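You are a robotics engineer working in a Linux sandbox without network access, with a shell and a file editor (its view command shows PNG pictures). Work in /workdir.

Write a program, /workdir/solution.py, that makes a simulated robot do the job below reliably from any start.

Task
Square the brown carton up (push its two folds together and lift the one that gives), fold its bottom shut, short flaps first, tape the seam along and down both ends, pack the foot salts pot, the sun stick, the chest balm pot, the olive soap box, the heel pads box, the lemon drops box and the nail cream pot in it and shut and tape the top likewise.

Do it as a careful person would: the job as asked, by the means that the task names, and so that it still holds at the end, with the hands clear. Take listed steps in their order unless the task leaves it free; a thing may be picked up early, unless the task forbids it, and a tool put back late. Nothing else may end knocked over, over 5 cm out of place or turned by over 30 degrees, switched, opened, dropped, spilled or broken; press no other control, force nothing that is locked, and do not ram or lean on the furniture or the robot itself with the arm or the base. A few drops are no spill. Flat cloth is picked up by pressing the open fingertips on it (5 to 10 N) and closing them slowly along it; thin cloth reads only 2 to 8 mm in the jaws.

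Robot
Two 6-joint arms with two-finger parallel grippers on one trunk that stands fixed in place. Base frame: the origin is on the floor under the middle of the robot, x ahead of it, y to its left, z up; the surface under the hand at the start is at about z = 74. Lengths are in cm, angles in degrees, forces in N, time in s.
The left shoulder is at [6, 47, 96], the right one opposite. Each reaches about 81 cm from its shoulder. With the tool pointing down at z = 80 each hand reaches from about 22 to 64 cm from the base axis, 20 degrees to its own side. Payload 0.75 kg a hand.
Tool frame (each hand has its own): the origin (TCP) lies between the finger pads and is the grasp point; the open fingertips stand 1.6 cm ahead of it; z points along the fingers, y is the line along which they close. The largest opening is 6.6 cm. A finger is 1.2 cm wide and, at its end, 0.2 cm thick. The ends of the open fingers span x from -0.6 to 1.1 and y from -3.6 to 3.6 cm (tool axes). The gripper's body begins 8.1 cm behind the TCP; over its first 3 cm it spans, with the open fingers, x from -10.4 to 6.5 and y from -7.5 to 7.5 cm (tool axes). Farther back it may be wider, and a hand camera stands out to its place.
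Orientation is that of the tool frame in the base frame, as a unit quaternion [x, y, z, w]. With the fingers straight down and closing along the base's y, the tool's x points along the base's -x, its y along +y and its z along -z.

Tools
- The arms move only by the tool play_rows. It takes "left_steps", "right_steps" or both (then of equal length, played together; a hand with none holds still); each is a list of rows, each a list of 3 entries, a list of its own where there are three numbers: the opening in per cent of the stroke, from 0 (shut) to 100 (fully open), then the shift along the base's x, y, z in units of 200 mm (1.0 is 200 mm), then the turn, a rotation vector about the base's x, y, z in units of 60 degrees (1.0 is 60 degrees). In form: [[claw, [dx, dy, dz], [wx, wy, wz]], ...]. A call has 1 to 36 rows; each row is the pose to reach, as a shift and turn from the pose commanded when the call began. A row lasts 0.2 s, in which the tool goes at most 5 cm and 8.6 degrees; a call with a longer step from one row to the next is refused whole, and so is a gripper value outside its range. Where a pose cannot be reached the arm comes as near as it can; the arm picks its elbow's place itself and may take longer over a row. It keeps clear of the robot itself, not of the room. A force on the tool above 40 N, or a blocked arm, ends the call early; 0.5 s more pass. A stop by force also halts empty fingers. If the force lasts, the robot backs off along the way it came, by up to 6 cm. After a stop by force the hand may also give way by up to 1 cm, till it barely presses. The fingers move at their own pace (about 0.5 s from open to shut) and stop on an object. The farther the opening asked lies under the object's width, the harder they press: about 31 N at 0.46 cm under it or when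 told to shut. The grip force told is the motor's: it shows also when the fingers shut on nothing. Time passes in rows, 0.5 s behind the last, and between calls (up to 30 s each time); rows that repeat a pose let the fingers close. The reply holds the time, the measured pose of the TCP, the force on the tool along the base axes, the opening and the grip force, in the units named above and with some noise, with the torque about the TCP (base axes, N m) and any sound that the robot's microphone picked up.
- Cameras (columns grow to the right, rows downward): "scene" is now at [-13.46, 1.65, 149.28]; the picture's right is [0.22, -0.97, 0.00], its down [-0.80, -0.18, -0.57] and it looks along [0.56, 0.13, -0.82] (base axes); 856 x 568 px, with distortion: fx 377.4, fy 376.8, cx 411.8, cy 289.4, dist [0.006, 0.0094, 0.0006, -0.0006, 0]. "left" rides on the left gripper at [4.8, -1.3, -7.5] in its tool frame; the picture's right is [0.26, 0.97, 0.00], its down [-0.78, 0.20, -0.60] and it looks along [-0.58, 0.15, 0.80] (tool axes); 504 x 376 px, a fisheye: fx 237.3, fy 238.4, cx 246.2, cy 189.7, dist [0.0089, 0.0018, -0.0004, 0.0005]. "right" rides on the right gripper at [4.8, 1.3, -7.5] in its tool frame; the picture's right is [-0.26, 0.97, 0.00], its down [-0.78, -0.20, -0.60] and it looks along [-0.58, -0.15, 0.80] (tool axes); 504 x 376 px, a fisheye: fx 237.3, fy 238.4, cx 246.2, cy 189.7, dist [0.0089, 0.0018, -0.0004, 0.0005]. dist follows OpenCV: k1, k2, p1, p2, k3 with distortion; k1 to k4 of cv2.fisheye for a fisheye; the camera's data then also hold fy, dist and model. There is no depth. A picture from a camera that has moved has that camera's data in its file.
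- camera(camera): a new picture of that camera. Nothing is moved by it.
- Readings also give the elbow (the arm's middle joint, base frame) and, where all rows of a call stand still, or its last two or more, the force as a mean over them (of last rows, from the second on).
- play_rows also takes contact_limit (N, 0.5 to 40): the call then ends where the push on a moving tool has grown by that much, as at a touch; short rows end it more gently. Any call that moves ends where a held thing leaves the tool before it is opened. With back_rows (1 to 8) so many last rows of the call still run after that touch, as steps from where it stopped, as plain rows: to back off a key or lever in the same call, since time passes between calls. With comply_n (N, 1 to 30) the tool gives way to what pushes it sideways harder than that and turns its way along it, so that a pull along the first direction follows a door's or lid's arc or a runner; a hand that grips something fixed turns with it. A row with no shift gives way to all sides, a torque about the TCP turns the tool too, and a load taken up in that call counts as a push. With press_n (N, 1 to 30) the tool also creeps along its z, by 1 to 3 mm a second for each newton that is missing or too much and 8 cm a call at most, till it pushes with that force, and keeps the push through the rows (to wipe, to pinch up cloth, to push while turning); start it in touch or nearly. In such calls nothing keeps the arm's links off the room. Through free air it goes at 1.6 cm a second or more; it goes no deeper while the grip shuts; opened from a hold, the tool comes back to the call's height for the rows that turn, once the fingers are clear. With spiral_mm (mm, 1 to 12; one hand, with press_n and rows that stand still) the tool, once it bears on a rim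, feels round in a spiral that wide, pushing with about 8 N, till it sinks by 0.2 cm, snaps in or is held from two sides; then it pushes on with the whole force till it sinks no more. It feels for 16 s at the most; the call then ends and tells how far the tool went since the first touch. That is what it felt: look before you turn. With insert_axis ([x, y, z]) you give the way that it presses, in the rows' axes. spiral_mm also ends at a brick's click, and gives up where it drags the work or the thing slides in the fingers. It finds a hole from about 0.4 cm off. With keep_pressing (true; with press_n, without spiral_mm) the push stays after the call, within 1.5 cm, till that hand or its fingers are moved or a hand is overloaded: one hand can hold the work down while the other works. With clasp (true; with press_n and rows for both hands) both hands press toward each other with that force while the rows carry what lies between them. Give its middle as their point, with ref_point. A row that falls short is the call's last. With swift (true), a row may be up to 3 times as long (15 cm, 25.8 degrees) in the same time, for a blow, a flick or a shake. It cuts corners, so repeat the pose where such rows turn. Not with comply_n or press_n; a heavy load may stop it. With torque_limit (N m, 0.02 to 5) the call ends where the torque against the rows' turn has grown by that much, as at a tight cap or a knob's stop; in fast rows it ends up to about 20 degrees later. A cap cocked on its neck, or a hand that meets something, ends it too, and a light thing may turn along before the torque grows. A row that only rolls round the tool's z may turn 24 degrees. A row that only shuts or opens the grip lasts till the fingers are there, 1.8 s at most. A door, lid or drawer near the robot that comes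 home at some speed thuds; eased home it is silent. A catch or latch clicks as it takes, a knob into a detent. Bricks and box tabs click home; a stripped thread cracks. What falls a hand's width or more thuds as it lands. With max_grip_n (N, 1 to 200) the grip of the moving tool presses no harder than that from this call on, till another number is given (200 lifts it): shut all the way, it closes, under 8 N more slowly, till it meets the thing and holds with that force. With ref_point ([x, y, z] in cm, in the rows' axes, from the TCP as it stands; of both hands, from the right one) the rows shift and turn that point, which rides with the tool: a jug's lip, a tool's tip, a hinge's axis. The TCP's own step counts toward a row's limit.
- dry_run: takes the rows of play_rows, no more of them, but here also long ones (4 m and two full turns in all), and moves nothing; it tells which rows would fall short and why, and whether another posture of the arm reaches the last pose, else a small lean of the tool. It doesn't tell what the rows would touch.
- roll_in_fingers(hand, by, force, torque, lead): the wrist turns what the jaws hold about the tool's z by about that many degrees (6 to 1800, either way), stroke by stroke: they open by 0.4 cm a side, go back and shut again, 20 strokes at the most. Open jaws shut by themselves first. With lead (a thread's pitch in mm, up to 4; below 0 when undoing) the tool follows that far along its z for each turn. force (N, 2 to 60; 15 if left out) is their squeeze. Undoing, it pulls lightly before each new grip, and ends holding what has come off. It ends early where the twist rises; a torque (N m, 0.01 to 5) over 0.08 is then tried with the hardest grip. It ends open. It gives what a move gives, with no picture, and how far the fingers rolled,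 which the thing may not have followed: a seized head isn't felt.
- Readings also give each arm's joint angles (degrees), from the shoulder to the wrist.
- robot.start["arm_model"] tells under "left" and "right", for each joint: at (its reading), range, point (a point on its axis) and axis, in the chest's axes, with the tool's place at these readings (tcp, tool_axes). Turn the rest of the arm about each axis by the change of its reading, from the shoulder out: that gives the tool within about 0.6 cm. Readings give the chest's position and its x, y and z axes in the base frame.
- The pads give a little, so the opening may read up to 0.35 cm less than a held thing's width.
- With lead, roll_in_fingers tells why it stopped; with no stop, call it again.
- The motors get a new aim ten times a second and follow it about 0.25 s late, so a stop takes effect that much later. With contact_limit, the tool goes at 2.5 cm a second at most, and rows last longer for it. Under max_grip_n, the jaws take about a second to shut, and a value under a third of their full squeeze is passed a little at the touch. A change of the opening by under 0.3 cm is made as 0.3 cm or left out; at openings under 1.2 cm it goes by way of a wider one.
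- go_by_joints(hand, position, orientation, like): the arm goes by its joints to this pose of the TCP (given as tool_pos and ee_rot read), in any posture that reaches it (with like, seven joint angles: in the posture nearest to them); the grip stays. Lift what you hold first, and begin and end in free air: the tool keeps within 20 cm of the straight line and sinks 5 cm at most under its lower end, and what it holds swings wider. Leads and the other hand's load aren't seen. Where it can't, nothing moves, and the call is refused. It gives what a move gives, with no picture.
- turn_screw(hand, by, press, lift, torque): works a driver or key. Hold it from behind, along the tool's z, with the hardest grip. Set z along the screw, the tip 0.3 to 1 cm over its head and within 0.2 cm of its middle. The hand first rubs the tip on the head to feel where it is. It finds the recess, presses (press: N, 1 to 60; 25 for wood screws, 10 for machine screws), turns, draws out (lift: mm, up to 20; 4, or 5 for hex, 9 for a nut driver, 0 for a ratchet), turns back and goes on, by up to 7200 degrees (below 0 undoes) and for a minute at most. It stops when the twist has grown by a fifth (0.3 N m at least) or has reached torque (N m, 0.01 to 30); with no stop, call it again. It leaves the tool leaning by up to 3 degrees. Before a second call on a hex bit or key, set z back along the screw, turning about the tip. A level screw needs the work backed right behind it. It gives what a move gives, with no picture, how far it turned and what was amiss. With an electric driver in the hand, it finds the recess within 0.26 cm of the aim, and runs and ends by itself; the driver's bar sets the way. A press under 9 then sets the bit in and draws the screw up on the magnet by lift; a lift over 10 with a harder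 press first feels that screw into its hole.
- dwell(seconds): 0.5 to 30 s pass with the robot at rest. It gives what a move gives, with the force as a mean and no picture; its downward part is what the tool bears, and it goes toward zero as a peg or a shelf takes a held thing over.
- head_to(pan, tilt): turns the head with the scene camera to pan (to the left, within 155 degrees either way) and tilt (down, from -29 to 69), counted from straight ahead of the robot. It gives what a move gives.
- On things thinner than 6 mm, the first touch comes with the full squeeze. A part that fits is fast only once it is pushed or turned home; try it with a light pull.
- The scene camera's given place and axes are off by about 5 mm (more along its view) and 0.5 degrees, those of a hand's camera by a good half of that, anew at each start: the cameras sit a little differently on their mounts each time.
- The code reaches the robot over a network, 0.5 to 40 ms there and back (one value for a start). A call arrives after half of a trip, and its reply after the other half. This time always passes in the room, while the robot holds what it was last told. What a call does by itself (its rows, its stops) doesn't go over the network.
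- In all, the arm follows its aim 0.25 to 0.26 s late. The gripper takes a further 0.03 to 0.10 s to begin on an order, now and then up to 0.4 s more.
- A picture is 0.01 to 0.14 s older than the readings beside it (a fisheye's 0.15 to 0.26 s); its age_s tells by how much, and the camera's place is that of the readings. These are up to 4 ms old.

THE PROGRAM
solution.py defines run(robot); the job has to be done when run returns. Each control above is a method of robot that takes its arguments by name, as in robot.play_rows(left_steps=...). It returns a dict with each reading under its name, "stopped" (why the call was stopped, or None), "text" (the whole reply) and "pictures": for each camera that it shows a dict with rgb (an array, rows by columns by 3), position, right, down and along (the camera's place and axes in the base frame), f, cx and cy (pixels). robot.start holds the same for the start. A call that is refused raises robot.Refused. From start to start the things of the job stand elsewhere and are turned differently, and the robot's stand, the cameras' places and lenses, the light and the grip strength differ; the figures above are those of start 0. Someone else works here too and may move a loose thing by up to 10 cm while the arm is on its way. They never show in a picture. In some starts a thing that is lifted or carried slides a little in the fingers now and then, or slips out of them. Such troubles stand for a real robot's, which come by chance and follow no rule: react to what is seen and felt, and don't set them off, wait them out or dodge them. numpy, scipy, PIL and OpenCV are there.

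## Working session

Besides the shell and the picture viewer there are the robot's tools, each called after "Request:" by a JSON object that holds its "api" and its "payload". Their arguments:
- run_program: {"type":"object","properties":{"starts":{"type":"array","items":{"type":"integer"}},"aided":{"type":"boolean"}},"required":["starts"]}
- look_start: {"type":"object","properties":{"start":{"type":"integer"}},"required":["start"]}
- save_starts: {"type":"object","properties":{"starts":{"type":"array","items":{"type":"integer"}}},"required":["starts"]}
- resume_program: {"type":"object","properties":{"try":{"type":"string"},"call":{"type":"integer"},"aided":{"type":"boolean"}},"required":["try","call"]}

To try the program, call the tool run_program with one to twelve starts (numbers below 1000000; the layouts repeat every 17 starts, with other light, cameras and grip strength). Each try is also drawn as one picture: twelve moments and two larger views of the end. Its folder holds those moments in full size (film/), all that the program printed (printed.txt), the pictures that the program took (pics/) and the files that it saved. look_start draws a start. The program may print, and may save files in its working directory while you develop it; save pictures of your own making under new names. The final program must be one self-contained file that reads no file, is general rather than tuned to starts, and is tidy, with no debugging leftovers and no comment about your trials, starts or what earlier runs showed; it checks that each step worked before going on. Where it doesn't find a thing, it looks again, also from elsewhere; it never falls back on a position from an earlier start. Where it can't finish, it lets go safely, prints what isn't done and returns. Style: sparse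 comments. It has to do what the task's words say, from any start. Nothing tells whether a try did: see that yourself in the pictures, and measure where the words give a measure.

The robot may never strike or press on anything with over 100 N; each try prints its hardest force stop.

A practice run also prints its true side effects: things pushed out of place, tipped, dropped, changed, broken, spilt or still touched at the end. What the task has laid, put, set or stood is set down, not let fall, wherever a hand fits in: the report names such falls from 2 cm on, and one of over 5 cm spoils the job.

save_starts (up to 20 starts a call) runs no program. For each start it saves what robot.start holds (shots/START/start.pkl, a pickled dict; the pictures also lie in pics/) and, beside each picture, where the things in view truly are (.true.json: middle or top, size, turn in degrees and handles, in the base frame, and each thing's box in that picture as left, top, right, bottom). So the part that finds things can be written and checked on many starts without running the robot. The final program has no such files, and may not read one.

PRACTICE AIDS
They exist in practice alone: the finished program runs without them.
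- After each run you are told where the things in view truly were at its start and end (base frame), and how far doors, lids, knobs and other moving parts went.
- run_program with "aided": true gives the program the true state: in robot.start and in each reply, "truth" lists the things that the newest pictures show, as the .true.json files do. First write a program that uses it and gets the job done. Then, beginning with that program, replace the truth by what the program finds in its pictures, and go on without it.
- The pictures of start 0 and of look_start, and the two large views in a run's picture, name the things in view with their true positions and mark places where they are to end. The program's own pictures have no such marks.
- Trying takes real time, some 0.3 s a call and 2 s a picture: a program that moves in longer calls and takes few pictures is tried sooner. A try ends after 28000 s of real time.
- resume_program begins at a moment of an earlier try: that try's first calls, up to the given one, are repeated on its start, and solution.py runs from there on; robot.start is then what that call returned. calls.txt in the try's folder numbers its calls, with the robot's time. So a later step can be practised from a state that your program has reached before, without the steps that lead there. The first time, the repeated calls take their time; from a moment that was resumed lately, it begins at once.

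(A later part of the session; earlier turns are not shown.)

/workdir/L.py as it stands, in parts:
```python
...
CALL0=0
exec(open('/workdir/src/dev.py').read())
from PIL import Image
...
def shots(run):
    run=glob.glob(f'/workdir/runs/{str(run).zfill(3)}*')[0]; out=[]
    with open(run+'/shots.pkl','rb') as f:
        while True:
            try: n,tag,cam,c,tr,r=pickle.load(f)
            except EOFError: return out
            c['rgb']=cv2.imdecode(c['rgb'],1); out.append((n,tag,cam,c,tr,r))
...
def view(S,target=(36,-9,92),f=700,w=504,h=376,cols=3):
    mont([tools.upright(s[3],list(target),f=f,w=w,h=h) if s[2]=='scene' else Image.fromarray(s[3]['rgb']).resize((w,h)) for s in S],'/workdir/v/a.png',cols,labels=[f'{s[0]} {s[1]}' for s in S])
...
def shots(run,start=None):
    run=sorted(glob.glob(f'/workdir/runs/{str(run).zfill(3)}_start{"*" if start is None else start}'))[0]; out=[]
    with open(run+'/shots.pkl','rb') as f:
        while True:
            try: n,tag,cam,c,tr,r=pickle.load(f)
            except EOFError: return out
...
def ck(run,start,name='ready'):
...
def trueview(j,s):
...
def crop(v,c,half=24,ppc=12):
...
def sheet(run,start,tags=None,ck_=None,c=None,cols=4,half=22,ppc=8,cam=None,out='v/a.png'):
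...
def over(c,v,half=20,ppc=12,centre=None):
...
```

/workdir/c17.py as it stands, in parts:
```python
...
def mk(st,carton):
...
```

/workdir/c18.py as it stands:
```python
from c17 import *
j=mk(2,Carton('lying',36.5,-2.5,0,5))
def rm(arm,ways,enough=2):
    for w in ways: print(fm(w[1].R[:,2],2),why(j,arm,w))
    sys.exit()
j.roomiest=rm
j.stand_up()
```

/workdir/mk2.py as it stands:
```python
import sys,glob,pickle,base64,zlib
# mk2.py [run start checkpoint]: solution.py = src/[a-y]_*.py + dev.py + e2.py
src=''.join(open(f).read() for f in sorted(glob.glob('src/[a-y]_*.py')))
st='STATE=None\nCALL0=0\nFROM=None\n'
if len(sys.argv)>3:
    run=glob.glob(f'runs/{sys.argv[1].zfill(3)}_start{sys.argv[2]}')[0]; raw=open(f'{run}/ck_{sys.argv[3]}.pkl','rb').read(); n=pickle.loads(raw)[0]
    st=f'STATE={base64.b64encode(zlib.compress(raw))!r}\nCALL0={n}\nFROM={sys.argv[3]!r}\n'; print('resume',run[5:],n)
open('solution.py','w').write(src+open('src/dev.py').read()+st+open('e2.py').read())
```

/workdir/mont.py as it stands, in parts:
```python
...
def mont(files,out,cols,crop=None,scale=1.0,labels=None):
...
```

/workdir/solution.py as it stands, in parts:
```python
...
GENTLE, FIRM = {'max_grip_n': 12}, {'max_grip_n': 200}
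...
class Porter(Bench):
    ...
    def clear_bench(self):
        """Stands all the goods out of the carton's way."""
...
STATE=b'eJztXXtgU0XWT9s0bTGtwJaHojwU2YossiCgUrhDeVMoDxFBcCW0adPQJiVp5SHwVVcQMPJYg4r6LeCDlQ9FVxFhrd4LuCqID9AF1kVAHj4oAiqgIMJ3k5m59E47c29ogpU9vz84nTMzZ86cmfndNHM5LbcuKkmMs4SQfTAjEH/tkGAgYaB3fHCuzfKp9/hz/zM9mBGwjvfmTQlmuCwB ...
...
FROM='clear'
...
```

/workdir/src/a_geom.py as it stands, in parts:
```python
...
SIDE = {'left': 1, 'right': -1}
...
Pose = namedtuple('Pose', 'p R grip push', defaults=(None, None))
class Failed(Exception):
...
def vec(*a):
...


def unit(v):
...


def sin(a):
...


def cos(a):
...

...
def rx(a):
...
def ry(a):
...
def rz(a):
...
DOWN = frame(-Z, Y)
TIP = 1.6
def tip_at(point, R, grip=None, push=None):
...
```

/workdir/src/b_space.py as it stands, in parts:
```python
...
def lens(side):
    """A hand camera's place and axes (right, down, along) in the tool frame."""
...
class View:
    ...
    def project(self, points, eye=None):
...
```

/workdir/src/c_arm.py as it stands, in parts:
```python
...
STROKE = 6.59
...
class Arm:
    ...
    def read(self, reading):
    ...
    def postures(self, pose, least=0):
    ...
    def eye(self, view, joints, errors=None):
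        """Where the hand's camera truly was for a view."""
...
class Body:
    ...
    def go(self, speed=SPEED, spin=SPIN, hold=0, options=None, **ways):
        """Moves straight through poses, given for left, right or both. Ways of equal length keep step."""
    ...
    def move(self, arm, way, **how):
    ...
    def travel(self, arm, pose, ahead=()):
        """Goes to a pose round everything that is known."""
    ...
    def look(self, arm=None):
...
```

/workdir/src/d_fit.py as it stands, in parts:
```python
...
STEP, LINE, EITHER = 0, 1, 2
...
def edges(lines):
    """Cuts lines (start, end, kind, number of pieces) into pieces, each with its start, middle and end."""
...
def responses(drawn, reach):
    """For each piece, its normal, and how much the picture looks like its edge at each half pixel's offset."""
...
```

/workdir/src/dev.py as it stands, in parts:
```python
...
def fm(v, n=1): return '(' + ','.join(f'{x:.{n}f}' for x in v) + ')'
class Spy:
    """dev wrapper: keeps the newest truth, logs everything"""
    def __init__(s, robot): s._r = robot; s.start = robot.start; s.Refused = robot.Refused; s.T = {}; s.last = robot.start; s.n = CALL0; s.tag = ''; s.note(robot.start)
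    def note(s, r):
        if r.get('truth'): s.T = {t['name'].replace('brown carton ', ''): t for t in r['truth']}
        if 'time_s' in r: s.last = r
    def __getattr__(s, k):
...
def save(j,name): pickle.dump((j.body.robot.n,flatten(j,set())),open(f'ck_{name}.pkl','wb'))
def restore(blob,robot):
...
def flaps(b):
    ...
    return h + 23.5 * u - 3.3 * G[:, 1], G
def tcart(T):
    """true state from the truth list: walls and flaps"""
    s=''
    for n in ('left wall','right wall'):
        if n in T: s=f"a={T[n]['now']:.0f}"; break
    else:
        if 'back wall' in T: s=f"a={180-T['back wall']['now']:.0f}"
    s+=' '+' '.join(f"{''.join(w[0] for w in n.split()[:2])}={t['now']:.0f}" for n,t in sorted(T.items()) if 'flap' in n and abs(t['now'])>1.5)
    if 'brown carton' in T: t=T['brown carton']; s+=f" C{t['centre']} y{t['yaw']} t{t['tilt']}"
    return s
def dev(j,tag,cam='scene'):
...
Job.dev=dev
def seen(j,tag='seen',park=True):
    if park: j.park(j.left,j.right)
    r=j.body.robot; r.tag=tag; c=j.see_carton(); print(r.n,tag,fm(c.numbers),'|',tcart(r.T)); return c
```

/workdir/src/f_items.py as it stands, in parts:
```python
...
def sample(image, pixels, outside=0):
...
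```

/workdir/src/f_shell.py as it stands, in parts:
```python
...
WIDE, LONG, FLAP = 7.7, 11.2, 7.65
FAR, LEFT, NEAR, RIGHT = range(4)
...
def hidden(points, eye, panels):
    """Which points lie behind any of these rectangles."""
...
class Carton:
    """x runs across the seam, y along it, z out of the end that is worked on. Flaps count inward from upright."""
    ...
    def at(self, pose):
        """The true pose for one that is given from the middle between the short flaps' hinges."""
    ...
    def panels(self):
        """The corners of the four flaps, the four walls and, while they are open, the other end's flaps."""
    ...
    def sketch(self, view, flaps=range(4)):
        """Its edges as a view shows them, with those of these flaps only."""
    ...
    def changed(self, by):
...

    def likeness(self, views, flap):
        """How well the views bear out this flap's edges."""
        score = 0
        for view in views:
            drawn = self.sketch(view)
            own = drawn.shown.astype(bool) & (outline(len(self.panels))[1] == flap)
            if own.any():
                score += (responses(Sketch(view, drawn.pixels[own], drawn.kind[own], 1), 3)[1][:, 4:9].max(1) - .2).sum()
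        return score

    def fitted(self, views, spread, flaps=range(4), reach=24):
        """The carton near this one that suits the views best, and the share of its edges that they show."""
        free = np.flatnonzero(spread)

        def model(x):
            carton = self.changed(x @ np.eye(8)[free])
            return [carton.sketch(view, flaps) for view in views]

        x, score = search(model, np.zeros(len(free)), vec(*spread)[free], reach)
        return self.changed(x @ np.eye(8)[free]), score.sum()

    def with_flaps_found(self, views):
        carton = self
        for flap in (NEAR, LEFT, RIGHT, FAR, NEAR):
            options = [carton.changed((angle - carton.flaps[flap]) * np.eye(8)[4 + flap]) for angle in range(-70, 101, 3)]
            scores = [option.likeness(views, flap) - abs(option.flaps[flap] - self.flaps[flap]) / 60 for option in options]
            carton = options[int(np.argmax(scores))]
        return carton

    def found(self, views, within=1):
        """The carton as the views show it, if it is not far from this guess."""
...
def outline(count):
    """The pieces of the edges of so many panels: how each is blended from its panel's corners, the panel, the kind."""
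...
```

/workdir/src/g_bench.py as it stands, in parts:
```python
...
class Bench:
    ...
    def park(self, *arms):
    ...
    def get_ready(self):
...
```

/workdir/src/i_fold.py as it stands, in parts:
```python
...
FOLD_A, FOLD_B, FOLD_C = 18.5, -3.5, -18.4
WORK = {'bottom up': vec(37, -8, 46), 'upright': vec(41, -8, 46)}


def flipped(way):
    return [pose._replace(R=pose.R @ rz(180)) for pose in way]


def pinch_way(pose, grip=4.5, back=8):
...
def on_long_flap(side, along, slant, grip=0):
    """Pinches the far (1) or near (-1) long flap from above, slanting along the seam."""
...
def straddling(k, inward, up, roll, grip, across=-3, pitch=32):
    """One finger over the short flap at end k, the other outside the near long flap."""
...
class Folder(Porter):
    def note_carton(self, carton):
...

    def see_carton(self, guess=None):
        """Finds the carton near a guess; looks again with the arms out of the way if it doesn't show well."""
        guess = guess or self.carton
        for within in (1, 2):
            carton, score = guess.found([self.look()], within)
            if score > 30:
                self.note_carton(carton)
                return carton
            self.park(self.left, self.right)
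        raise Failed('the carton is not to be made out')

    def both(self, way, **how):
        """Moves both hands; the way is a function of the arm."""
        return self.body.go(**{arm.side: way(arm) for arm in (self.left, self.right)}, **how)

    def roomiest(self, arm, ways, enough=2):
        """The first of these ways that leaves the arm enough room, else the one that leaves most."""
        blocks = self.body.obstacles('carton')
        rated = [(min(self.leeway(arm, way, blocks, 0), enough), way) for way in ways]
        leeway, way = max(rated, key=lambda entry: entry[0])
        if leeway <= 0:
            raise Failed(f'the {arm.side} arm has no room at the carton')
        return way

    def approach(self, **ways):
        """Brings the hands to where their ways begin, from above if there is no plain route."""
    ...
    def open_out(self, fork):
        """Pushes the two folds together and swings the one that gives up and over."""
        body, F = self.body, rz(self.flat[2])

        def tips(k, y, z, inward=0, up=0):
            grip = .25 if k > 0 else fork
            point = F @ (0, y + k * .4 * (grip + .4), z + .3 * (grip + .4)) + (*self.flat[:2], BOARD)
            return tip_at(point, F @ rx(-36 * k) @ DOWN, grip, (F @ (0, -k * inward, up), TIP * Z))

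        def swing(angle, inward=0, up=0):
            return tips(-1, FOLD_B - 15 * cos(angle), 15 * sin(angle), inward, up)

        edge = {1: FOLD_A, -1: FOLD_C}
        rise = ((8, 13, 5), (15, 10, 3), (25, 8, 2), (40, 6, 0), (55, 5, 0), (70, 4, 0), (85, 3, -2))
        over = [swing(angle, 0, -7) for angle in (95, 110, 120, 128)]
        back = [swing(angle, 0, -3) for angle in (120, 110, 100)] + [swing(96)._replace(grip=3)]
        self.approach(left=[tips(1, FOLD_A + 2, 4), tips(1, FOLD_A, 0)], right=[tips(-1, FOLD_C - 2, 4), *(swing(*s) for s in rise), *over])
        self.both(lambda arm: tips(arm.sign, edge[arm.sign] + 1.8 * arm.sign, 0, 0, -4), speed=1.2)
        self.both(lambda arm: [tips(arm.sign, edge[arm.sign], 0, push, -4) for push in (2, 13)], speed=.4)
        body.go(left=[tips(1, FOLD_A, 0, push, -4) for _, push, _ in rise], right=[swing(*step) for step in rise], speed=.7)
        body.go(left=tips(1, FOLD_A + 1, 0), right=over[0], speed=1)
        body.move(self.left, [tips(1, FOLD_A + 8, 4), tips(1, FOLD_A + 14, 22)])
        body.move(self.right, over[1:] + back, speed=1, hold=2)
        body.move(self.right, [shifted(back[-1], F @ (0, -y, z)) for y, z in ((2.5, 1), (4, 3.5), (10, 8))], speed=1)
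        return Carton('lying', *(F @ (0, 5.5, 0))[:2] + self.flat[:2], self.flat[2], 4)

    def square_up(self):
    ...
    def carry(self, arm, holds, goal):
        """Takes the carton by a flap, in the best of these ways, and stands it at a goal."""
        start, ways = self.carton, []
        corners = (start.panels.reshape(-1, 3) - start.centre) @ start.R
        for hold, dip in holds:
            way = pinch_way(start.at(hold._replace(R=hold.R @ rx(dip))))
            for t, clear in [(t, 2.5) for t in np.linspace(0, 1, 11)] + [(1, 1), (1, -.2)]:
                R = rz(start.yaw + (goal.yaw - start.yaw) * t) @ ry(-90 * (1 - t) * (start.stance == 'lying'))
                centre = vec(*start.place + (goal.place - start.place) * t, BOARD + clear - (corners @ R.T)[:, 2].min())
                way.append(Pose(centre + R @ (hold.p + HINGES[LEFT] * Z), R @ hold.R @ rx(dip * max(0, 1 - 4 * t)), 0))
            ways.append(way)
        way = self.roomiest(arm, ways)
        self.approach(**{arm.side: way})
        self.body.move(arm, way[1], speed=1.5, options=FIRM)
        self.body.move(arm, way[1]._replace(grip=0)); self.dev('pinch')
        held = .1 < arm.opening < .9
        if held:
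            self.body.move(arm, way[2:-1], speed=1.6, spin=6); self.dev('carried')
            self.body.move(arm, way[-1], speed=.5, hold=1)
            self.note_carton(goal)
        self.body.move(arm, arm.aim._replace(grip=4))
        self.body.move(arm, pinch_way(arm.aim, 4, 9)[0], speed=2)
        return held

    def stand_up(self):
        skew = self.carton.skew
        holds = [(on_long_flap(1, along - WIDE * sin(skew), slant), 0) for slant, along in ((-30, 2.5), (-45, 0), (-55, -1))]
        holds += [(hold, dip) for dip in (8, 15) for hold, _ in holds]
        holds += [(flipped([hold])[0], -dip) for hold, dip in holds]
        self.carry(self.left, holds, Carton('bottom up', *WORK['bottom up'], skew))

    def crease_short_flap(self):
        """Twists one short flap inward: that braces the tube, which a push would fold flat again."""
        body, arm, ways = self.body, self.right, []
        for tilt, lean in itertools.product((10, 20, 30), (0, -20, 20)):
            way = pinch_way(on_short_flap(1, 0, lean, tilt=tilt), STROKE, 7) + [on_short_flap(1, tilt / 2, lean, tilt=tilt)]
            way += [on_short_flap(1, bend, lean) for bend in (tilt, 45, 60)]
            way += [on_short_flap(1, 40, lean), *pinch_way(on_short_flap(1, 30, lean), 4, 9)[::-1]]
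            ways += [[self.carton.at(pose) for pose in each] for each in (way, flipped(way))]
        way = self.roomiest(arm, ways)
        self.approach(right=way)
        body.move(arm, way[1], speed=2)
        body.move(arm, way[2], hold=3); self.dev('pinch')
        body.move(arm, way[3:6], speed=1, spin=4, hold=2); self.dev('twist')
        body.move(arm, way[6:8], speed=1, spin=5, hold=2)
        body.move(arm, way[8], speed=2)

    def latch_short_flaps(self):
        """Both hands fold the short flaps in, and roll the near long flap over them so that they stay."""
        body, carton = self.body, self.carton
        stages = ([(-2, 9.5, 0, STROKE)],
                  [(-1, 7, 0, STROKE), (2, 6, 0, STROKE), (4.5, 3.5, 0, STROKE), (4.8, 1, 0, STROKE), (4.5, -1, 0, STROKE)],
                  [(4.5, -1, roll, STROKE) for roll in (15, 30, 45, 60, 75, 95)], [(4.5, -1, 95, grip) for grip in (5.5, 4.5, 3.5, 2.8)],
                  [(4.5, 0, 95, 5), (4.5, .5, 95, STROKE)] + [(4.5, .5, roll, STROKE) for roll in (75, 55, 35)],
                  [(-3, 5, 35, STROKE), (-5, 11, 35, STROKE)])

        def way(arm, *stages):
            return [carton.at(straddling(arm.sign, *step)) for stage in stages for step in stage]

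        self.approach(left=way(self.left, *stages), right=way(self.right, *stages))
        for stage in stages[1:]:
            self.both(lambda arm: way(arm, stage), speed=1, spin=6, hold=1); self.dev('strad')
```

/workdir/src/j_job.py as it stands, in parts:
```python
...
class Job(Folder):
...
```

Request:
{"api": "resume_program", "payload": {"try": "064_start2", "call": 229, "aided": true}}

```text
start 2: the program crashed; ended at 435 s after 58 calls; force stops 0; side effects: none; picture: runs/067_start2/film.png
truly, at the start (base frame, cm): foot salts pot middle [58.5, 2.2, 77.9], turned 83.0 degrees; brown carton inside top [33.0, 1.0, 82.7], turned -90.0 degrees; sun stick middle [53.9, -34.2, 78.8], turned -14.0 degrees; chest balm pot middle [51.5, 26.4, 77.0], turned 97.0 degrees; olive soap box middle [30.3, 26.1, 78.6], turned 143.0 degrees; heel pads box middle [57.8, -24.8, 77.2], turned -108.0 degrees; lemon drops box middle [27.2, -32.7, 77.9], turned -98.0 degrees; nail cream pot middle [37.4, 28.8, 77.4], turned -21.0 degrees; brown carton back wall middle [37.5, -14.0, 76.0], turned to 178.0 degrees (shut 90.0, open 0.0); brown carton back bottom flap middle [28.6, -14.0, 76.0], turned to 0.0 degrees (shut 90.0, open 0.0); packing board middle [37.5, -6.5, 74.4], turned -90.0 degrees; brown carton back top flap middle [46.4, -14.0, 76.0], turned to 0.0 degrees (shut 90.0, open 0.0); brown carton front bottom flap middle [28.6, 1.0, 75.1], turned to 0.0 degrees (shut 90.0, open 0.0); brown carton left wall middle [37.5, 4.5, 75.7], turned to 2.0 degrees (shut 90.0, open 0.0); brown carton left bottom flap middle [29.0, 4.5, 75.7], turned to 0.0 degrees (shut 90.0, open 0.0); brown carton front top flap middle [46.4, 1.0, 75.1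], turned to 0.0 degrees (shut 90.0, open 0.0)
truly, at the end (base frame, cm): brown carton middle [35.6, -15.5, 87.5], turned -32.0 degrees; foot salts pot middle [53.8, 32.3, 78.6], turned 47.0 degrees; sun stick middle [50.2, -57.7, 77.9], turned -104.0 degrees; chest balm pot middle [32.7, 35.4, 77.0], turned -173.0 degrees; olive soap box middle [49.6, 45.2, 77.7], turned 180.0 degrees; heel pads box middle [26.6, -58.0, 77.5], turned 93.0 degrees; lemon drops box middle [42.8, -57.8, 77.0], turned -180.0 degrees; nail cream pot middle [42.6, 35.3, 77.4], turned 159.0 degrees; brown carton left bottom flap middle [31.7, -4.2, 95.9], turned to 16.8 degrees (shut 90.0, open 0.0); brown carton front bottom flap middle [35.5, -15.5, 96.4], turned to -1.4 degrees (shut 90.0, open 0.0); brown carton left wall middle [30.9, -3.5, 87.5], turned to 83.2 degrees (shut 90.0, open 0.0); brown carton back bottom flap middle [45.1, -3.5, 96.4], turned to 0.8 degrees (shut 90.0, open 0.0); brown carton left top flap middle [30.9, -3.5, 79.1], turned to -0.0 degrees (shut 90.0, open 0.0); brown carton back wall middle [45.1, -3.4, 87.5], turned to 96.8 degrees (shut 90.0, open 0.0); brown carton front top flap middle [35.6, -15.4, 78.7], turned to 0.6 degrees (shut 90.0, open 0.0); brown carton right bottom flap middle [49.8, -15.4, 96.0], turned to -0.0 degrees (shut 90.0, open 0.0)
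truly, parts that move: brown carton back wall turns from 90 (shut) to 0 (open) degrees: 178 at the start, 74.4 to 178 on the way, 96.8 at the end; brown carton back bottom flap turns from 90 (shut) to 0 (open) degrees: 0 at the start, -4.2 to 2.3 on the way, 0.8 at the end; brown carton back top flap turns from 90 (shut) to 0 (open) degrees: 0 at the start, 0 to 0 on the way, 0 at the end; brown carton front bottom flap turns from 90 (shut) to 0 (open) degrees: 0 at the start, -3.1 to 0.7 on the way, -1.4 at the end; brown carton left wall turns from 90 (shut) to 0 (open) degrees: 2 at the start, 2 to 96.6 on the way, 83.2 at the end; brown carton left bottom flap turns from 90 (shut) to 0 (open) degrees: 0 at the start, -0.5 to 39.3 on the way, 16.8 at the end; brown carton front top flap turns from 90 (shut) to 0 (open) degrees: 0 at the start, 0 to 1.4 on the way, 0.6 at the end; brown carton right bottom flap turns from 90 (shut) to 0 (open) degrees: -0 at the start, -0 to -0 on the way, -0 at the end
249 seen (35.8,-3.2,1.4,11.3,0.0,0.0,0.0,0.0) | a=78  C[36.1, -1.9, 75.1] y-89.0 t0
259 pinch l(0.1,-0.2,0.3)o0.3 r(0.2,0.1,-0.3)o6.6 a=63 bb=-4 C[36.3, 2.0, 76.6] y-92.0 t7
261 carried l(0.1,0.2,-0.1)o0.3 r(0.2,0.1,-0.2)o6.6 a=74  C[32.7, -13.5, 88.0] y-38.0 t90
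269 seen (38.4,-8.8,54.3,16.5,1.6,1.6,-0.5,0.8) | a=73  C[32.8, -13.6, 87.5] y-36.0 t90
276 pinch l(-0.2,0.2,-0.6)o6.6 r(0.3,0.1,-0.0)o4.8 a=73  C[32.8, -13.6, 87.5] y-36.0 t90
278 twist l(-0.2,0.2,-0.5)o6.6 r(0.7,-0.2,0.9)o1.5 a=82 fb=-3 lb=39 C[35.5, -15.9, 87.5] y-36.0 t90
283 seen (39.8,-9.4,59.2,6.3,0.3,3.4,-2.1,0.2) | a=83 lb=17 C[35.6, -15.5, 87.5] y-32.0 t90
Traceback (most recent call last):
  File "solution.py", line 1461, in approach
    body.travel(body.arms[side], way[0], way[1:])
    ~~~~~~~~~~~^^^^^^^^^^^^^^^^^^^^^^^^^^^^^^^^^^
  File "solution.py", line 512, in travel
    raise Failed(f'the {arm.side} arm does not reach {pose.p.round()}')
<run_path>.Failed: the right arm does not reach [ 49. -22. 103.]

During handling of the above exception, another exception occurred:

Traceback (most recent call last):
  File "solution.py", line 1649, in run
    j.latch_short_flaps(); seen(j); save(j,'latched')
    ~~~~~~~~~~~~~~~~~~~^^
  File "solution.py", line 1560, in latch_short_flaps
    self.approach(left=way(self.left, *stages), right=way(self.right, *stages))
    ~~~~~~~~~~~~~^^^^^^^^^^^^^^^^^^^^^^^^^^^^^^^^^^^^^^^^^^^^^^^^^^^^^^^^^^^^^^
  File "solution.py", line 1463, in approach
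    body.travel(body.arms[side], shifted(way[0], 9 * Z), way)
    ~~~~~~~~~~~^^^^^^^^^^^^^^^^^^^^^^^^^^^^^^^^^^^^^^^^^^^^^^
  File "solution.py", line 512, in travel
    raise Failed(f'the {arm.side} arm does not reach {pose.p.round()}')
<run_path>.Failed: the right arm does not reach [ 49. -22. 112.]
```

```bash
cd /workdir && cat > c16.py <<'E'
from L import *
import time,sys
run,st=int(sys.argv[1]),int(sys.argv[2]); name=sys.argv[3]; n=int(sys.argv[4])
j=ck(run,st,name); S=shots(run,st); ims=[]
s=[s for s in S if s[0]==n][0]; v=trueview(j,s); c=j.carton; print(c.numbers)
ims=[Image.fromarray(crop(v,c.centre,20,16)[0]),over(c,v,ppc=16)]
for f in range(4): print(f,fm([c.changed((a-c.flaps[f])*np.eye(8)[4+f]).likeness([v],f) for a in range(-9,100,4)],1))
mont(ims,'v/a.png',2)
E
OMP_NUM_THREADS=1 python c16.py 67 2 creased 283
```

```text
[39.82 -9.37 59.21  6.31  0.28  3.43 -2.09  0.21]
0 (1.9,0.7,6.9,5.3,1.6,2.5,2.4,-0.1,1.6,3.0,1.7,1.2,1.2,0.5,0.7,1.6,0.5,1.3,0.8,0.5,1.3,1.1,0.5,0.2,0.3,0.7,1.0,1.0)
1 (1.3,1.3,2.2,2.7,2.3,0.9,2.4,2.0,2.2,0.8,0.7,-0.4,-0.6,-0.6,-0.6,-0.6,-0.8,-0.7,-0.4,-0.1,1.0,1.0,1.2,1.7,1.1,0.7,-0.3,-0.4)
2 (-0.7,1.4,5.0,3.4,1.3,1.5,1.2,0.7,0.9,0.9,0.9,1.0,0.4,0.1,0.2,0.4,-0.1,0.1,0.2,-0.2,-0.2,-0.2,0.8,1.3,1.6,1.2,0.8,0.9)
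3 (1.9,2.3,4.3,4.1,0.5,1.1,1.2,1.3,0.8,0.7,0.1,0.5,-0.1,2.8,2.5,0.5,1.2,0.0,1.0,0.7,0.9,0.6,0.3,0.1,0.8,2.0,2.2,1.2)
```

View /workdir/v/a.png

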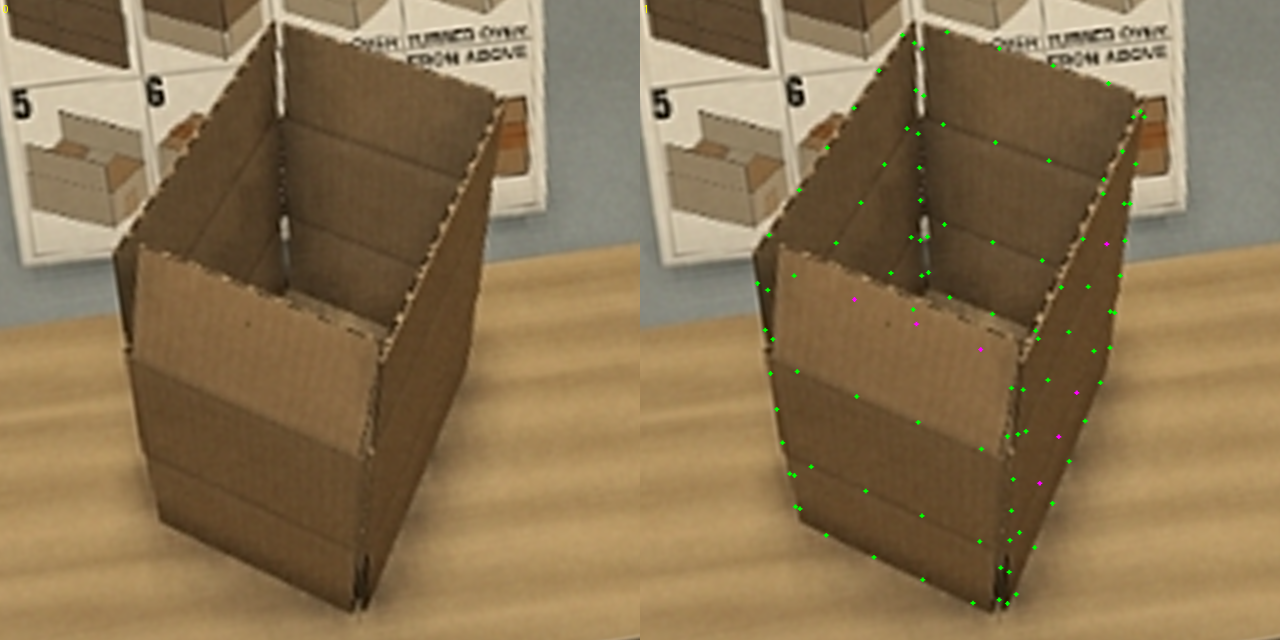

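```bash
cd /workdir && cat >> c16.py <<'E'
for a in (13,15,17,19,21,23):
    d=c.changed((a-c.flaps[1])*np.eye(8)[5]).sketch(v); own=outline(12)[1]==1
    print(a,d.shown[own],responses(d,3)[1][own][:,4:9].max(1))
c2=c.changed((17-c.flaps[1])*np.eye(8)[5]); mont([over(c2,v,half=10,ppc=36,centre=c2.panels[1].mean(0))],'v/a.png',1)
E
OMP_NUM_THREADS=1 python c16.py 67 2 creased 283 | tail -6
```

```text
13 [ True  True  True  True  True  True  True  True] [0.76 0.81 0.36 0.42 0.2  0.23 0.1  0.38]
15 [ True  True  True  True  True  True  True  True] [0.75 0.52 0.09 0.8  0.85 0.77 0.12 0.14]
17 [ True  True  True  True  True  True  True  True] [0.69 0.26 0.06 0.8  0.86 0.81 0.16 0.08]
19 [ True  True  True  True  True  True  True  True] [0.55 0.19 0.08 0.79 0.86 0.81 0.2  0.09]
21 [ True False  True  True  True  True  True  True] [0.51 0.   0.45 0.65 0.85 0.81 0.07 0.08]
23 [ True False  True  True  True  True  True  True] [0.47 0.   0.87 0.81 0.73 0.67 0.01 0.08]
```

View /workdir/v/a.png

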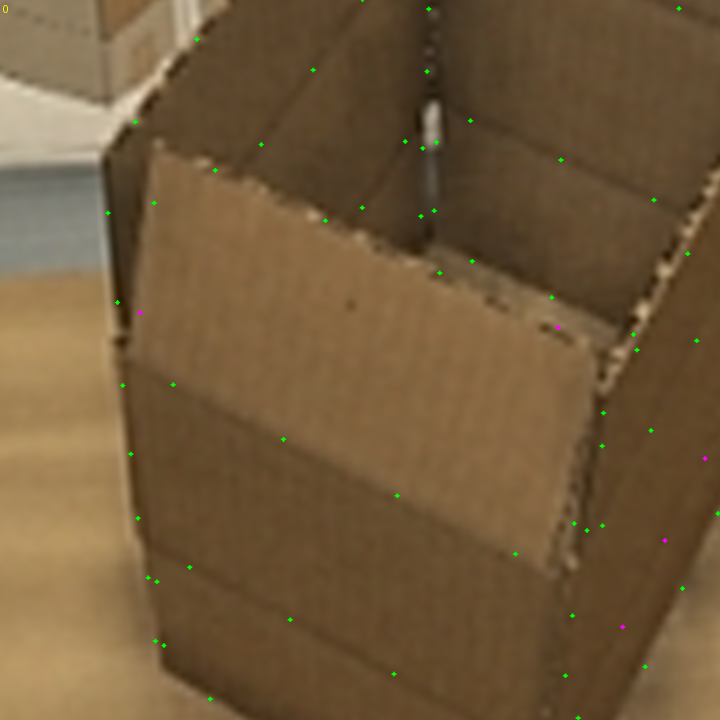

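```bash
cd /workdir && python - <<'E'
s=open('src/f_shell.py').read()
a=s.index('    def likeness(self, views, flap):'); b=s.index('    def fitted(')
s=s[:a]+'''    def likeness(self, view, flap):
        """How well a view bears out this flap: an edge at its tip, and none across its face."""
        a, b, c, d = self.panels[flap]
        tip = edges([(d, c, EITHER, 5)])
        face = a + np.linspace(.12, .88, 5)[:, None, None] * (b - a) + np.linspace(.12, .9, 14)[:, None] * (d - a)
        shown = ~hidden(np.vstack([tip.points[:, 1], face.reshape(-1, 3)]), view.p, self.panels)
        pixels = view.project(face)
        seen = shown[5:].reshape(5, -1) * sample(view.clear, pixels)
        steps = (np.linalg.norm(np.diff(sample(view.tone, pixels), axis=1), axis=2) * seen[:, 1:] * seen[:, :-1]).max(1)
        facing = min(1, 4 * abs(unit(np.cross(b - a, d - a)) @ unit(view.p - c)))
        edge = responses(sketch(view, tip, shown[:5]), 2)[1] @ np.exp(-np.arange(-2, 2.1, .5) ** 2 / 2) / 3.5
        return (edge - .15 * shown[:5] - facing * steps ** 2 / (steps ** 2 + .02)).sum()

'''+s[b:]
s=s.replace("for angle in range(-70, 101, 3)]","for angle in range(-70, 101, 2)]").replace("scores = [option.likeness(views, flap) - abs","scores = [sum(option.likeness(view, flap) for view in views) - abs")
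open('src/f_shell.py','w').write(s)
s=open('src/i_fold.py').read()
s=s.replace("hold._replace(R=hold.R @ rx(dip))","tip_at(hold.p + TIP * hold.R[:, 2], ry(dip) @ hold.R)").replace("""            way = pinch_way(start.at(tip_at(hold.p + TIP * hold.R[:, 2], ry(dip) @ hold.R)))
""","""            way = pinch_way(start.at(hold._replace(R=ry(dip) @ hold.R)))
""").replace("R @ hold.R @ rx(dip * max(0, 1 - 4 * t)), 0))","R @ ry(dip * max(0, 1 - 3 * t)) @ hold.R, 0))")
a=s.index("        holds = [(on_long_flap(1, along - WIDE"); b=s.index("        self.carry(self.left")
s=s[:a]+'''        holds = [on_long_flap(1, along - WIDE * sin(skew), slant) for slant, along in ((-30, 2.5), (-45, 0), (-55, -1))]
        holds = [(hold, dip) for dip in (0, 8, 15, 22) for hold in holds + flipped(holds)]
'''+s[b:]
s=s.replace("body.move(arm, way[1], speed=2)\n        body.move(arm, way[2], hold=3)","body.move(arm, way[1], speed=2, options=FIRM)\n        body.move(arm, way[2], hold=3)")
s=s.replace("over = [swing(angle, 0, -7) for angle in (95, 110, 120, 128)]","over = [swing(angle, 0, -9) for angle in (95, 110, 120, 128)]").replace("body.move(self.right, over[1:] + back, speed=1, hold=2)","body.move(self.right, over[1:], speed=1, hold=2); self.dev('over')\n        body.move(self.right, back, speed=1, hold=2); self.dev('back')").replace("tips(1, FOLD_A + 14, 22)])","tips(1, FOLD_A + 14, 22)]); self.dev('away')")
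s=s.replace("'bottom up': vec(37, -8, 46)","'bottom up': vec(36, -8, 42)")
open('src/i_fold.py','w').write(s)
s=open('src/dev.py').read()
s=s.replace("""for n,t in sorted(T.items()) if 'flap' in n and abs(t['now'])>1.5)""","""for n,t in sorted(T.items()) if 'flap' in n and (abs(t['now'])>1.5 or END in n))""").replace("def tcart(T):","END='bottom'\ndef tcart(T):")
open('src/dev.py','w').write(s)
s=open('c16.py').read(); s=s[:s.index("for a in (13")].replace("likeness([v],f)","likeness(v,f)").replace("range(-9,100,4)","range(-7,100,4)")+"t=time.time(); print(c.found([v])[0].numbers,time.time()-t)\n"; open('c16.py','w').write(s)
E
OMP_NUM_THREADS=1 python c16.py 67 2 creased 283; OMP_NUM_THREADS=1 python c17.py; OMP_NUM_THREADS=1 python c18.py | cut -c1-90 | sed -n '7,9p;13,15p'
```

```text
[39.82 -9.37 59.21  6.31  0.28  3.43 -2.09  0.21]
0 (-3.9,-3.4,0.8,-1.5,-1.5,-1.7,-0.2,-0.5,0.8,0.2,-0.3,-1.0,-1.3,-1.2,-1.2,-0.8,-1.6,-1.3,-1.8,-1.6,-1.6,-2.0,-2.5,-2.7,-2.2,-1.9,-1.5)
1 (0.1,-0.3,0.2,-0.2,-0.3,0.1,1.3,0.7,-0.9,-2.1,-3.1,-3.7,-3.3,-3.5,-3.3,-3.4,-3.0,-3.3,-3.2,-2.5,-1.8,-1.6,-1.1,-0.2,0.6,-0.6,-0.7)
2 (-0.1,1.1,-1.5,-3.3,-3.9,-3.4,-3.5,-3.7,-3.8,-3.7,-3.6,-3.3,-3.6,-3.1,-3.5,-3.7,-3.5,-3.6,-3.9,-3.2,-3.3,-3.5,-3.5,-3.4,-3.5,-3.5,-3.5)
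3 (-4.0,0.8,2.4,0.1,-0.6,-0.1,-0.2,-0.4,-0.6,-1.1,-0.6,-0.8,-0.5,1.9,0.0,0.9,-0.2,-0.4,-0.4,0.1,0.1,-0.2,-0.6,-0.9,-0.2,0.4,-0.4)
[ 39.81  -9.36  59.05   6.63   0.32 -31.79  -2.3    0.25] 0.49834156036376953
[36.5 -2.5  0.   5.   0.   0.   0.   0. ]
(-1.0,-1.0,-0.8,-1.0,-1.0,-0.8,0.3,0.3,0.3,-1.0,0.3,0.3,1.4,1.0,1.1,-1.0,1.0,1.1,2.5,1.0,1.8,-1.0,1.0,1.8)
(4.2,0.7,5.6,-1.0,-1.0,-1.0,5.4,1.9,5.7,1.6,-1.0,-1.0,5.6,2.1,5.4,4.0,-1.0,-1.0)
[41.1  0.3  0.   5.   0.   0.   0.   0. ]
(-0.8,-0.8,0.3,-1.0,-0.8,0.3,0.9,0.9,1.1,-1.0,0.9,1.1,2.2,0.9,2.3,-1.0,1.0,2.3,3.3,0.9,2.4,-1.0,1.0,3.4)
(4.2,0.7,5.6,-1.0,-1.0,-1.0,5.4,1.9,5.7,1.6,-1.0,-1.0,5.6,2.1,5.4,4.0,-1.0,-1.0)
(0.86,-0.50,-0.12) room38 gap0.3@3/28 lo(56,22,62,-118,50,6) hi(96,32,125,-5,72,67) || roo
(0.70,-0.71,-0.10) room34 gap0.3@3/28 lo(56,20,75,-141,28,13) hi(87,31,133,-11,68,80) || r
(0.57,-0.82,-0.08) room17 gap0.3@1/28 lo(57,19,83,-158,13,23) hi(79,31,137,-25,68,88) || r
(0.84,-0.50,-0.22) room33 gap1.4@3/26 lo(56,21,62,-114,50,6) hi(95,29,125,-5,65,65) || roo
(0.68,-0.71,-0.18) room30 gap1.0@3/26 lo(56,19,75,-139,28,13) hi(86,29,133,-11,60,81) || r
(0.55,-0.82,-0.15) room17 gap1.1@2/26 lo(57,19,83,-158,13,23) hi(78,29,137,-25,60,93) || r
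```

```bash
cd /workdir && python - <<'E'
s=open('src/i_fold.py').read()
a=s.index("    def see_carton("); b=s.index("    def both(")
s=s[:a]+'''    def watch(self, *arms):
        """Draws these hands back to where they overlook the carton; returns their views and the head's."""
        for arm in arms:
            self.body.travel(arm, WATCH[arm.side])
        return [self.look()] + [self.look(arm) for arm in arms]

    def see_carton(self, *arms):
        """Finds the carton near where it should be; looks again, and farther round, if it doesn't show well."""
        for within in (1, 2):
            views = self.watch(*arms or (self.left, self.right))
            carton, score = self.carton.found(views, within); self.score = score
            if score > 25 * len(views):
                self.note_carton(carton)
                return carton
        raise Failed('the carton is not to be made out')

'''+s[b:]
s=s.replace("\n\n\ndef flipped","\nWATCH = {'left': Pose(vec(34, 21, 109), rz(-80) @ ry(-10) @ DOWN, STROKE), 'right': Pose(vec(40, -37, 109), rz(90) @ ry(-10) @ DOWN, STROKE)}\n\n\ndef flipped")
s=s.replace("            self.park(self.left, self.right)\n            self.see_carton()\n","")
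s=s.replace("def roomiest(self, arm, ways, enough=2)","def roomiest(self, arm, ways, enough=1.2)")
open('src/i_fold.py','w').write(s)
s=open('src/dev.py').read()
s=s[:s.index("def seen(")]+'''def seen(j,tag='seen',*arms):
    r=j.body.robot; r.tag=tag; r.merge={}; c=j.see_carton(*arms); T,r.merge=r.merge,None; print(r.n,tag,fm(c.numbers),f'{j.score:.0f} |',tcart(T)); return c
'''
s=s.replace("""        if 'time_s' in r: s.last = r""","""        if s.merge is not None and r.get('truth'): s.merge.update(s.T)
        if 'time_s' in r: s.last = r""").replace("def __init__(s, robot): s._r = robot;","def __init__(s, robot): s.merge = None; s._r = robot;")
open('src/dev.py','w').write(s)
s=open('src/f_shell.py').read()
s=s.replace("for angle in range(-70, 101, 2)]","for angle in range(int(min(self.flaps[flap], 0)) - 16, 101, 2)]")
open('src/f_shell.py','w').write(s)
E
cat > c18.py <<'E'
from c17 import *
j=mk(2,Carton('bottom up',36,-8,42))
for a in (j.left,j.right):
    P=WATCH[a.side]; print(a.postures(P)); c,C=lens(a.side); print((j.carton.top-P.p-P.R@c)@(P.R@C))
E
OMP_NUM_THREADS=1 python c18.py; python mk2.py 64 2 clear
```

```text
[array([ 39.49,  -0.63,  85.6 ,   6.48,  87.41, -40.37]), array([  39.49,   -0.63,   85.6 , -173.52,  -87.41,  139.63])]
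[-9.44  5.86 40.49]
[array([ 10.87,  -2.34,  87.6 ,   9.83,  92.79, -78.49]), array([  10.87,   -2.34,   87.6 , -170.17,  -92.79,  101.51])]
[10.36  5.73 40.41]
resume 064_start2 229
```

Request:
{"api": "resume_program", "payload": {"try": "064_start2", "call": 229, "aided": true}}

```text
start 2: the program ran to its end; ended at 460 s after 88 calls; force stops 0; side effects: none; picture: runs/068_start2/film.png
truly, at the start (base frame, cm): foot salts pot middle [58.5, 2.2, 77.9], turned 83.0 degrees; brown carton inside top [33.0, 1.0, 82.7], turned -90.0 degrees; sun stick middle [53.9, -34.2, 78.8], turned -14.0 degrees; chest balm pot middle [51.5, 26.4, 77.0], turned 97.0 degrees; olive soap box middle [30.3, 26.1, 78.6], turned 143.0 degrees; heel pads box middle [57.8, -24.8, 77.2], turned -108.0 degrees; lemon drops box middle [27.2, -32.7, 77.9], turned -98.0 degrees; nail cream pot middle [37.4, 28.8, 77.4], turned -21.0 degrees; brown carton back wall middle [37.5, -14.0, 76.0], turned to 178.0 degrees (shut 90.0, open 0.0); brown carton back bottom flap middle [28.6, -14.0, 76.0], turned to 0.0 degrees (shut 90.0, open 0.0); packing board middle [37.5, -6.5, 74.4], turned -90.0 degrees; brown carton back top flap middle [46.4, -14.0, 76.0], turned to 0.0 degrees (shut 90.0, open 0.0); brown carton front bottom flap middle [28.6, 1.0, 75.1], turned to 0.0 degrees (shut 90.0, open 0.0); brown carton left wall middle [37.5, 4.5, 75.7], turned to 2.0 degrees (shut 90.0, open 0.0); brown carton left bottom flap middle [29.0, 4.5, 75.7], turned to 0.0 degrees (shut 90.0, open 0.0); brown carton front top flap middle [46.4, 1.0, 75.1], turned to 0.0 degrees (shut 90.0, open 0.0)
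truly, at the end (base frame, cm): brown carton middle [29.3, -19.2, 87.5], turned -19.0 degrees; foot salts pot middle [53.8, 32.3, 78.6], turned 47.0 degrees; brown carton inside top [31.8, -11.9, 92.0], turned -19.0 degrees; sun stick middle [50.2, -57.7, 77.9], turned -104.0 degrees; chest balm pot middle [32.7, 35.4, 77.0], turned -173.0 degrees; olive soap box middle [49.6, 45.2, 77.7], turned 180.0 degrees; heel pads box middle [26.6, -58.0, 77.5], turned 93.0 degrees; lemon drops box middle [42.8, -57.8, 77.0], turned -180.0 degrees; nail cream pot middle [42.6, 35.4, 77.4], turned 159.0 degrees; brown carton right bottom flap middle [42.6, -15.6, 96.0], turned to 1.4 degrees (shut 90.0, open 0.0); brown carton front bottom flap middle [29.7, -18.0, 96.2], turned to 18.9 degrees (shut 90.0, open 0.0); brown carton back bottom flap middle [34.8, -4.8, 96.4], turned to -0.9 degrees (shut 90.0, open 0.0); brown carton right wall middle [42.6, -15.6, 87.5], turned to 87.5 degrees (shut 90.0, open 0.0); red tape gun middle [38.9, -45.4, 77.8], turned 0.0 degrees; brown carton back wall middle [34.8, -4.8, 87.5], turned to 92.5 degrees (shut 90.0, open 0.0); brown carton left bottom flap middle [25.0, -9.8, 92.4], turned to 87.8 degrees (shut 90.0, open 0.0)
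truly, parts that move: brown carton back wall turns from 90 (shut) to 0 (open) degrees: 178 at the start, 45 to 178 on the way, 92.5 at the end; brown carton back bottom flap turns from 90 (shut) to 0 (open) degrees: 0 at the start, -8.2 to 0 on the way, -0.9 at the end; brown carton back top flap turns from 90 (shut) to 0 (open) degrees: 0 at the start, 0 to 0 on the way, 0 at the end; brown carton front bottom flap turns from 90 (shut) to 0 (open) degrees: 0 at the start, -1.2 to 44 on the way, 18.9 at the end; brown carton left wall turns from 90 (shut) to 0 (open) degrees: 2 at the start, 2 to 96.4 on the way, 87.5 at the end; brown carton left bottom flap turns from 90 (shut) to 0 (open) degrees: 0 at the start, 0 to 98.3 on the way, 87.8 at the end; brown carton front top flap turns from 90 (shut) to 0 (open) degrees: 0 at the start, 0 to 0.4 on the way, 0.4 at the end; brown carton right bottom flap turns from 90 (shut) to 0 (open) degrees: -0 at the start, -0 to 1.4 on the way, 1.4 at the end
242 away l(-0.1,0.2,-0.2)o0.2 r(0.3,-0.1,-0.6)o1.5 a=97 bb=0 rb=-0 C[37.5, 0.7, 75.1] y-91.0 t0
244 over l(-0.1,0.2,-0.1)o0.2 r(0.0,-1.1,-1.5)o1.3 a=135 fb=0 rb=-0 C[36.9, -1.4, 75.1] y-90.0 t0
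246 back l(-0.0,0.2,0.0)o0.2 r(-0.0,-0.0,-0.8)o3.0 a=104 bb=0 rb=-0 C[36.3, -2.0, 75.1] y-89.0 t0
254 seen (35.9,-2.8,1.8,7.3,0.0,0.0,0.0,0.0) 119 | a=82 bb=0 lb=0 rb=-0 C[36.2, -2.0, 75.1] y-89.0 t0
260 pinch l(-0.0,-0.3,0.7)o0.3 r(0.0,-0.1,-0.5)o6.6 a=81 bb=-8 fb=0 lb=0 rb=-0 C[36.2, -2.0, 75.1] y-89.0 t0
262 carried l(0.2,0.2,-0.2)o0.2 r(0.0,-0.1,-0.4)o6.6 a=81 bb=-2 fb=0 lb=0 rb=-0 C[30.3, -11.9, 87.7] y-48.0 t88
270 seen (36.3,-7.7,42.5,10.5,0.6,0.5,0.1,-0.8) 126 | a=79 bb=-0 fb=0 lb=0 rb=-0 C[30.1, -11.9, 87.5] y-48.0 t90
277 pinch l(-0.1,-0.1,-0.8)o6.6 r(0.0,-0.0,-0.4)o0.2 a=85 bb=-0 fb=0 lb=7 rb=-0 C[31.0, -12.1, 87.7] y-44.0 t90
279 twist l(-0.1,-0.1,-0.8)o6.6 r(0.7,0.2,1.3)o0.4 a=86 bb=-0 fb=-1 lb=51 rb=-0 C[32.0, -12.6, 88.1] y-45.0 t90
286 seen (37.1,-7.4,45.8,3.9,-0.8,23.4,-2.6,-4.4) 119 | a=86 bb=-0 fb=-1 lb=24 rb=-0 C[31.8, -12.6, 87.5] y-44.0 t90
296 strad l(-0.9,-1.2,3.4)o6.6 r(0.7,-1.1,0.5)o6.6 a=92 bb=-0 fb=1 lb=76 rb=1 C[29.2, -11.4, 87.5] y-40.0 t90
STOP 297 stopped in row 20 (left hand): the arm was blocked (hand on something outside); 
298 strad l(0.0,0.0,0.0)o6.6 r(0.0,0.0,0.0)o6.6 a=92 bb=-0 fb=2 lb=98 C[36.5, -9.6, 92.7] y2.0 t115
300 strad l(0.1,-1.1,3.6)o2.9 r(0.3,-0.0,1.7)o2.9 a=87 bb=-0 fb=44 lb=92 C[35.4, -10.7, 91.3] y2.0 t109
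302 strad l(0.1,-0.5,1.9)o6.6 r(0.2,-0.1,1.1)o6.6 a=87 bb=-1 fb=24 lb=90 rb=1 C[33.7, -13.7, 90.9] y-7.0 t105
304 strad l(-0.0,-0.3,1.0)o6.6 r(0.1,-0.2,1.6)o6.6 a=88 bb=-1 fb=19 lb=88 rb=1 C[29.3, -19.2, 87.5] y-19.0 t90
317 seen (31.8,-12.1,71.1,2.4,2.4,87.8,20.7,1.8) 98 | a=88 bb=-1 fb=19 lb=88 rb=1 C[29.3, -19.2, 87.5] y-19.0 t90
```

```bash
cd /workdir && python - <<'E'
from L import *
sheet(68,2,[279,284,296,298,300,302,304,315],c=(35,-8,92),half=23,ppc=8)
E
```

```text
(no output)
```

View /workdir/v/a.png

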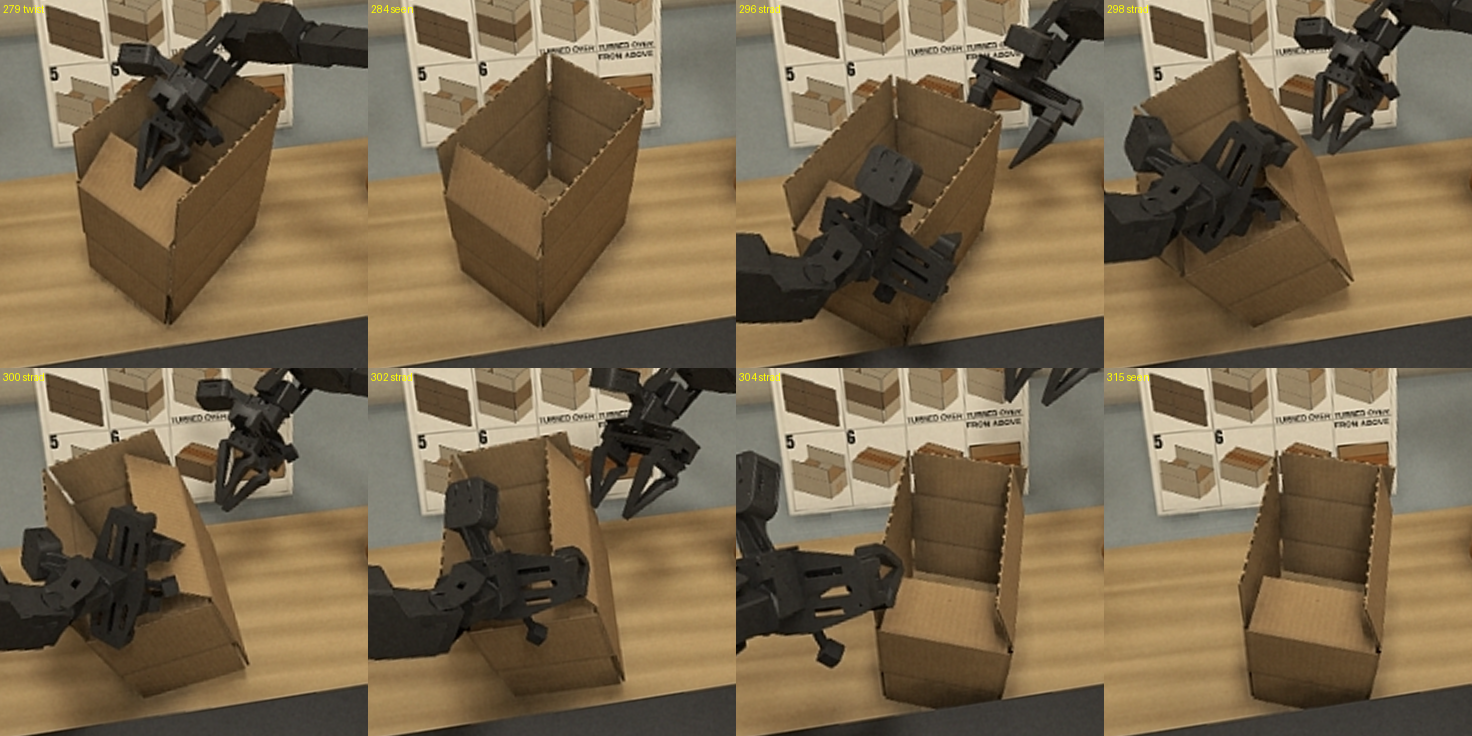

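```bash
cd /workdir && python - <<'E'
s=open('src/i_fold.py').read()
a=s.index("        body, carton = self.body, self.carton\n        stages")
s=s[:a]+'''        carton = self.carton

        def stages(k):
            rest = carton.flaps[LEFT if k > 0 else RIGHT]

            def touch(bend, off=.6):
                radius = np.interp(bend, (30, 90), (6, 4.3))
                return radius * sin(bend) - off * cos(bend), radius * cos(bend) + off * sin(bend), 0, STROKE

            steps = ([(-3, 10, 0, STROKE)], [touch(rest, 2.2), touch(rest)],
                     [touch(rest + (100 - rest) * t) for t in np.linspace(.15, 1, 7)],
                     [(4.3, -.5, roll, STROKE) for roll in (15, 30, 45, 60, 75, 95)], [(4.3, -.5, 95, grip) for grip in (5.5, 4.5, 3.5, 2.8)],
                     [(4.3, 0, 95, 5), (4.3, .5, 95, STROKE)] + [(4.3, .5, roll, STROKE) for roll in (75, 55, 35)],
                     [(-3, 5, 35, STROKE), (-5, 11, 35, STROKE)])
            return [[carton.at(straddling(k, *step)) for step in stage] for stage in steps]

        self.approach(**{side: sum(stages(k), []) for side, k in SIDE.items()})
        for left, right in zip(stages(1)[1:], stages(-1)[1:]):
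            self.body.go(left=left, right=right, speed=1, spin=6, hold=1); self.dev('strad')
'''
open('src/i_fold.py','w').write(s)
E
cat > e2.py <<'E'
STEPS=[('ready',lambda j:j.get_ready()),('clear',lambda j:j.clear_bench()),('open',lambda j:(j.square_up(),seen(j))),('stood',lambda j:(j.stand_up(),seen(j))),
       ('creased',lambda j:(j.crease_short_flap(),seen(j))),('latched',lambda j:(j.latch_short_flaps(),seen(j)))]
def run(robot):
    robot=Spy(robot); j=restore(STATE,robot) if STATE else Job(robot); names=[n for n,_ in STEPS]
    for name,f in STEPS[names.index(FROM)+1 if FROM else 0:]: f(j); save(j,name)
E
python mk2.py 68 2 creased
```

```text
resume 068_start2 286
```

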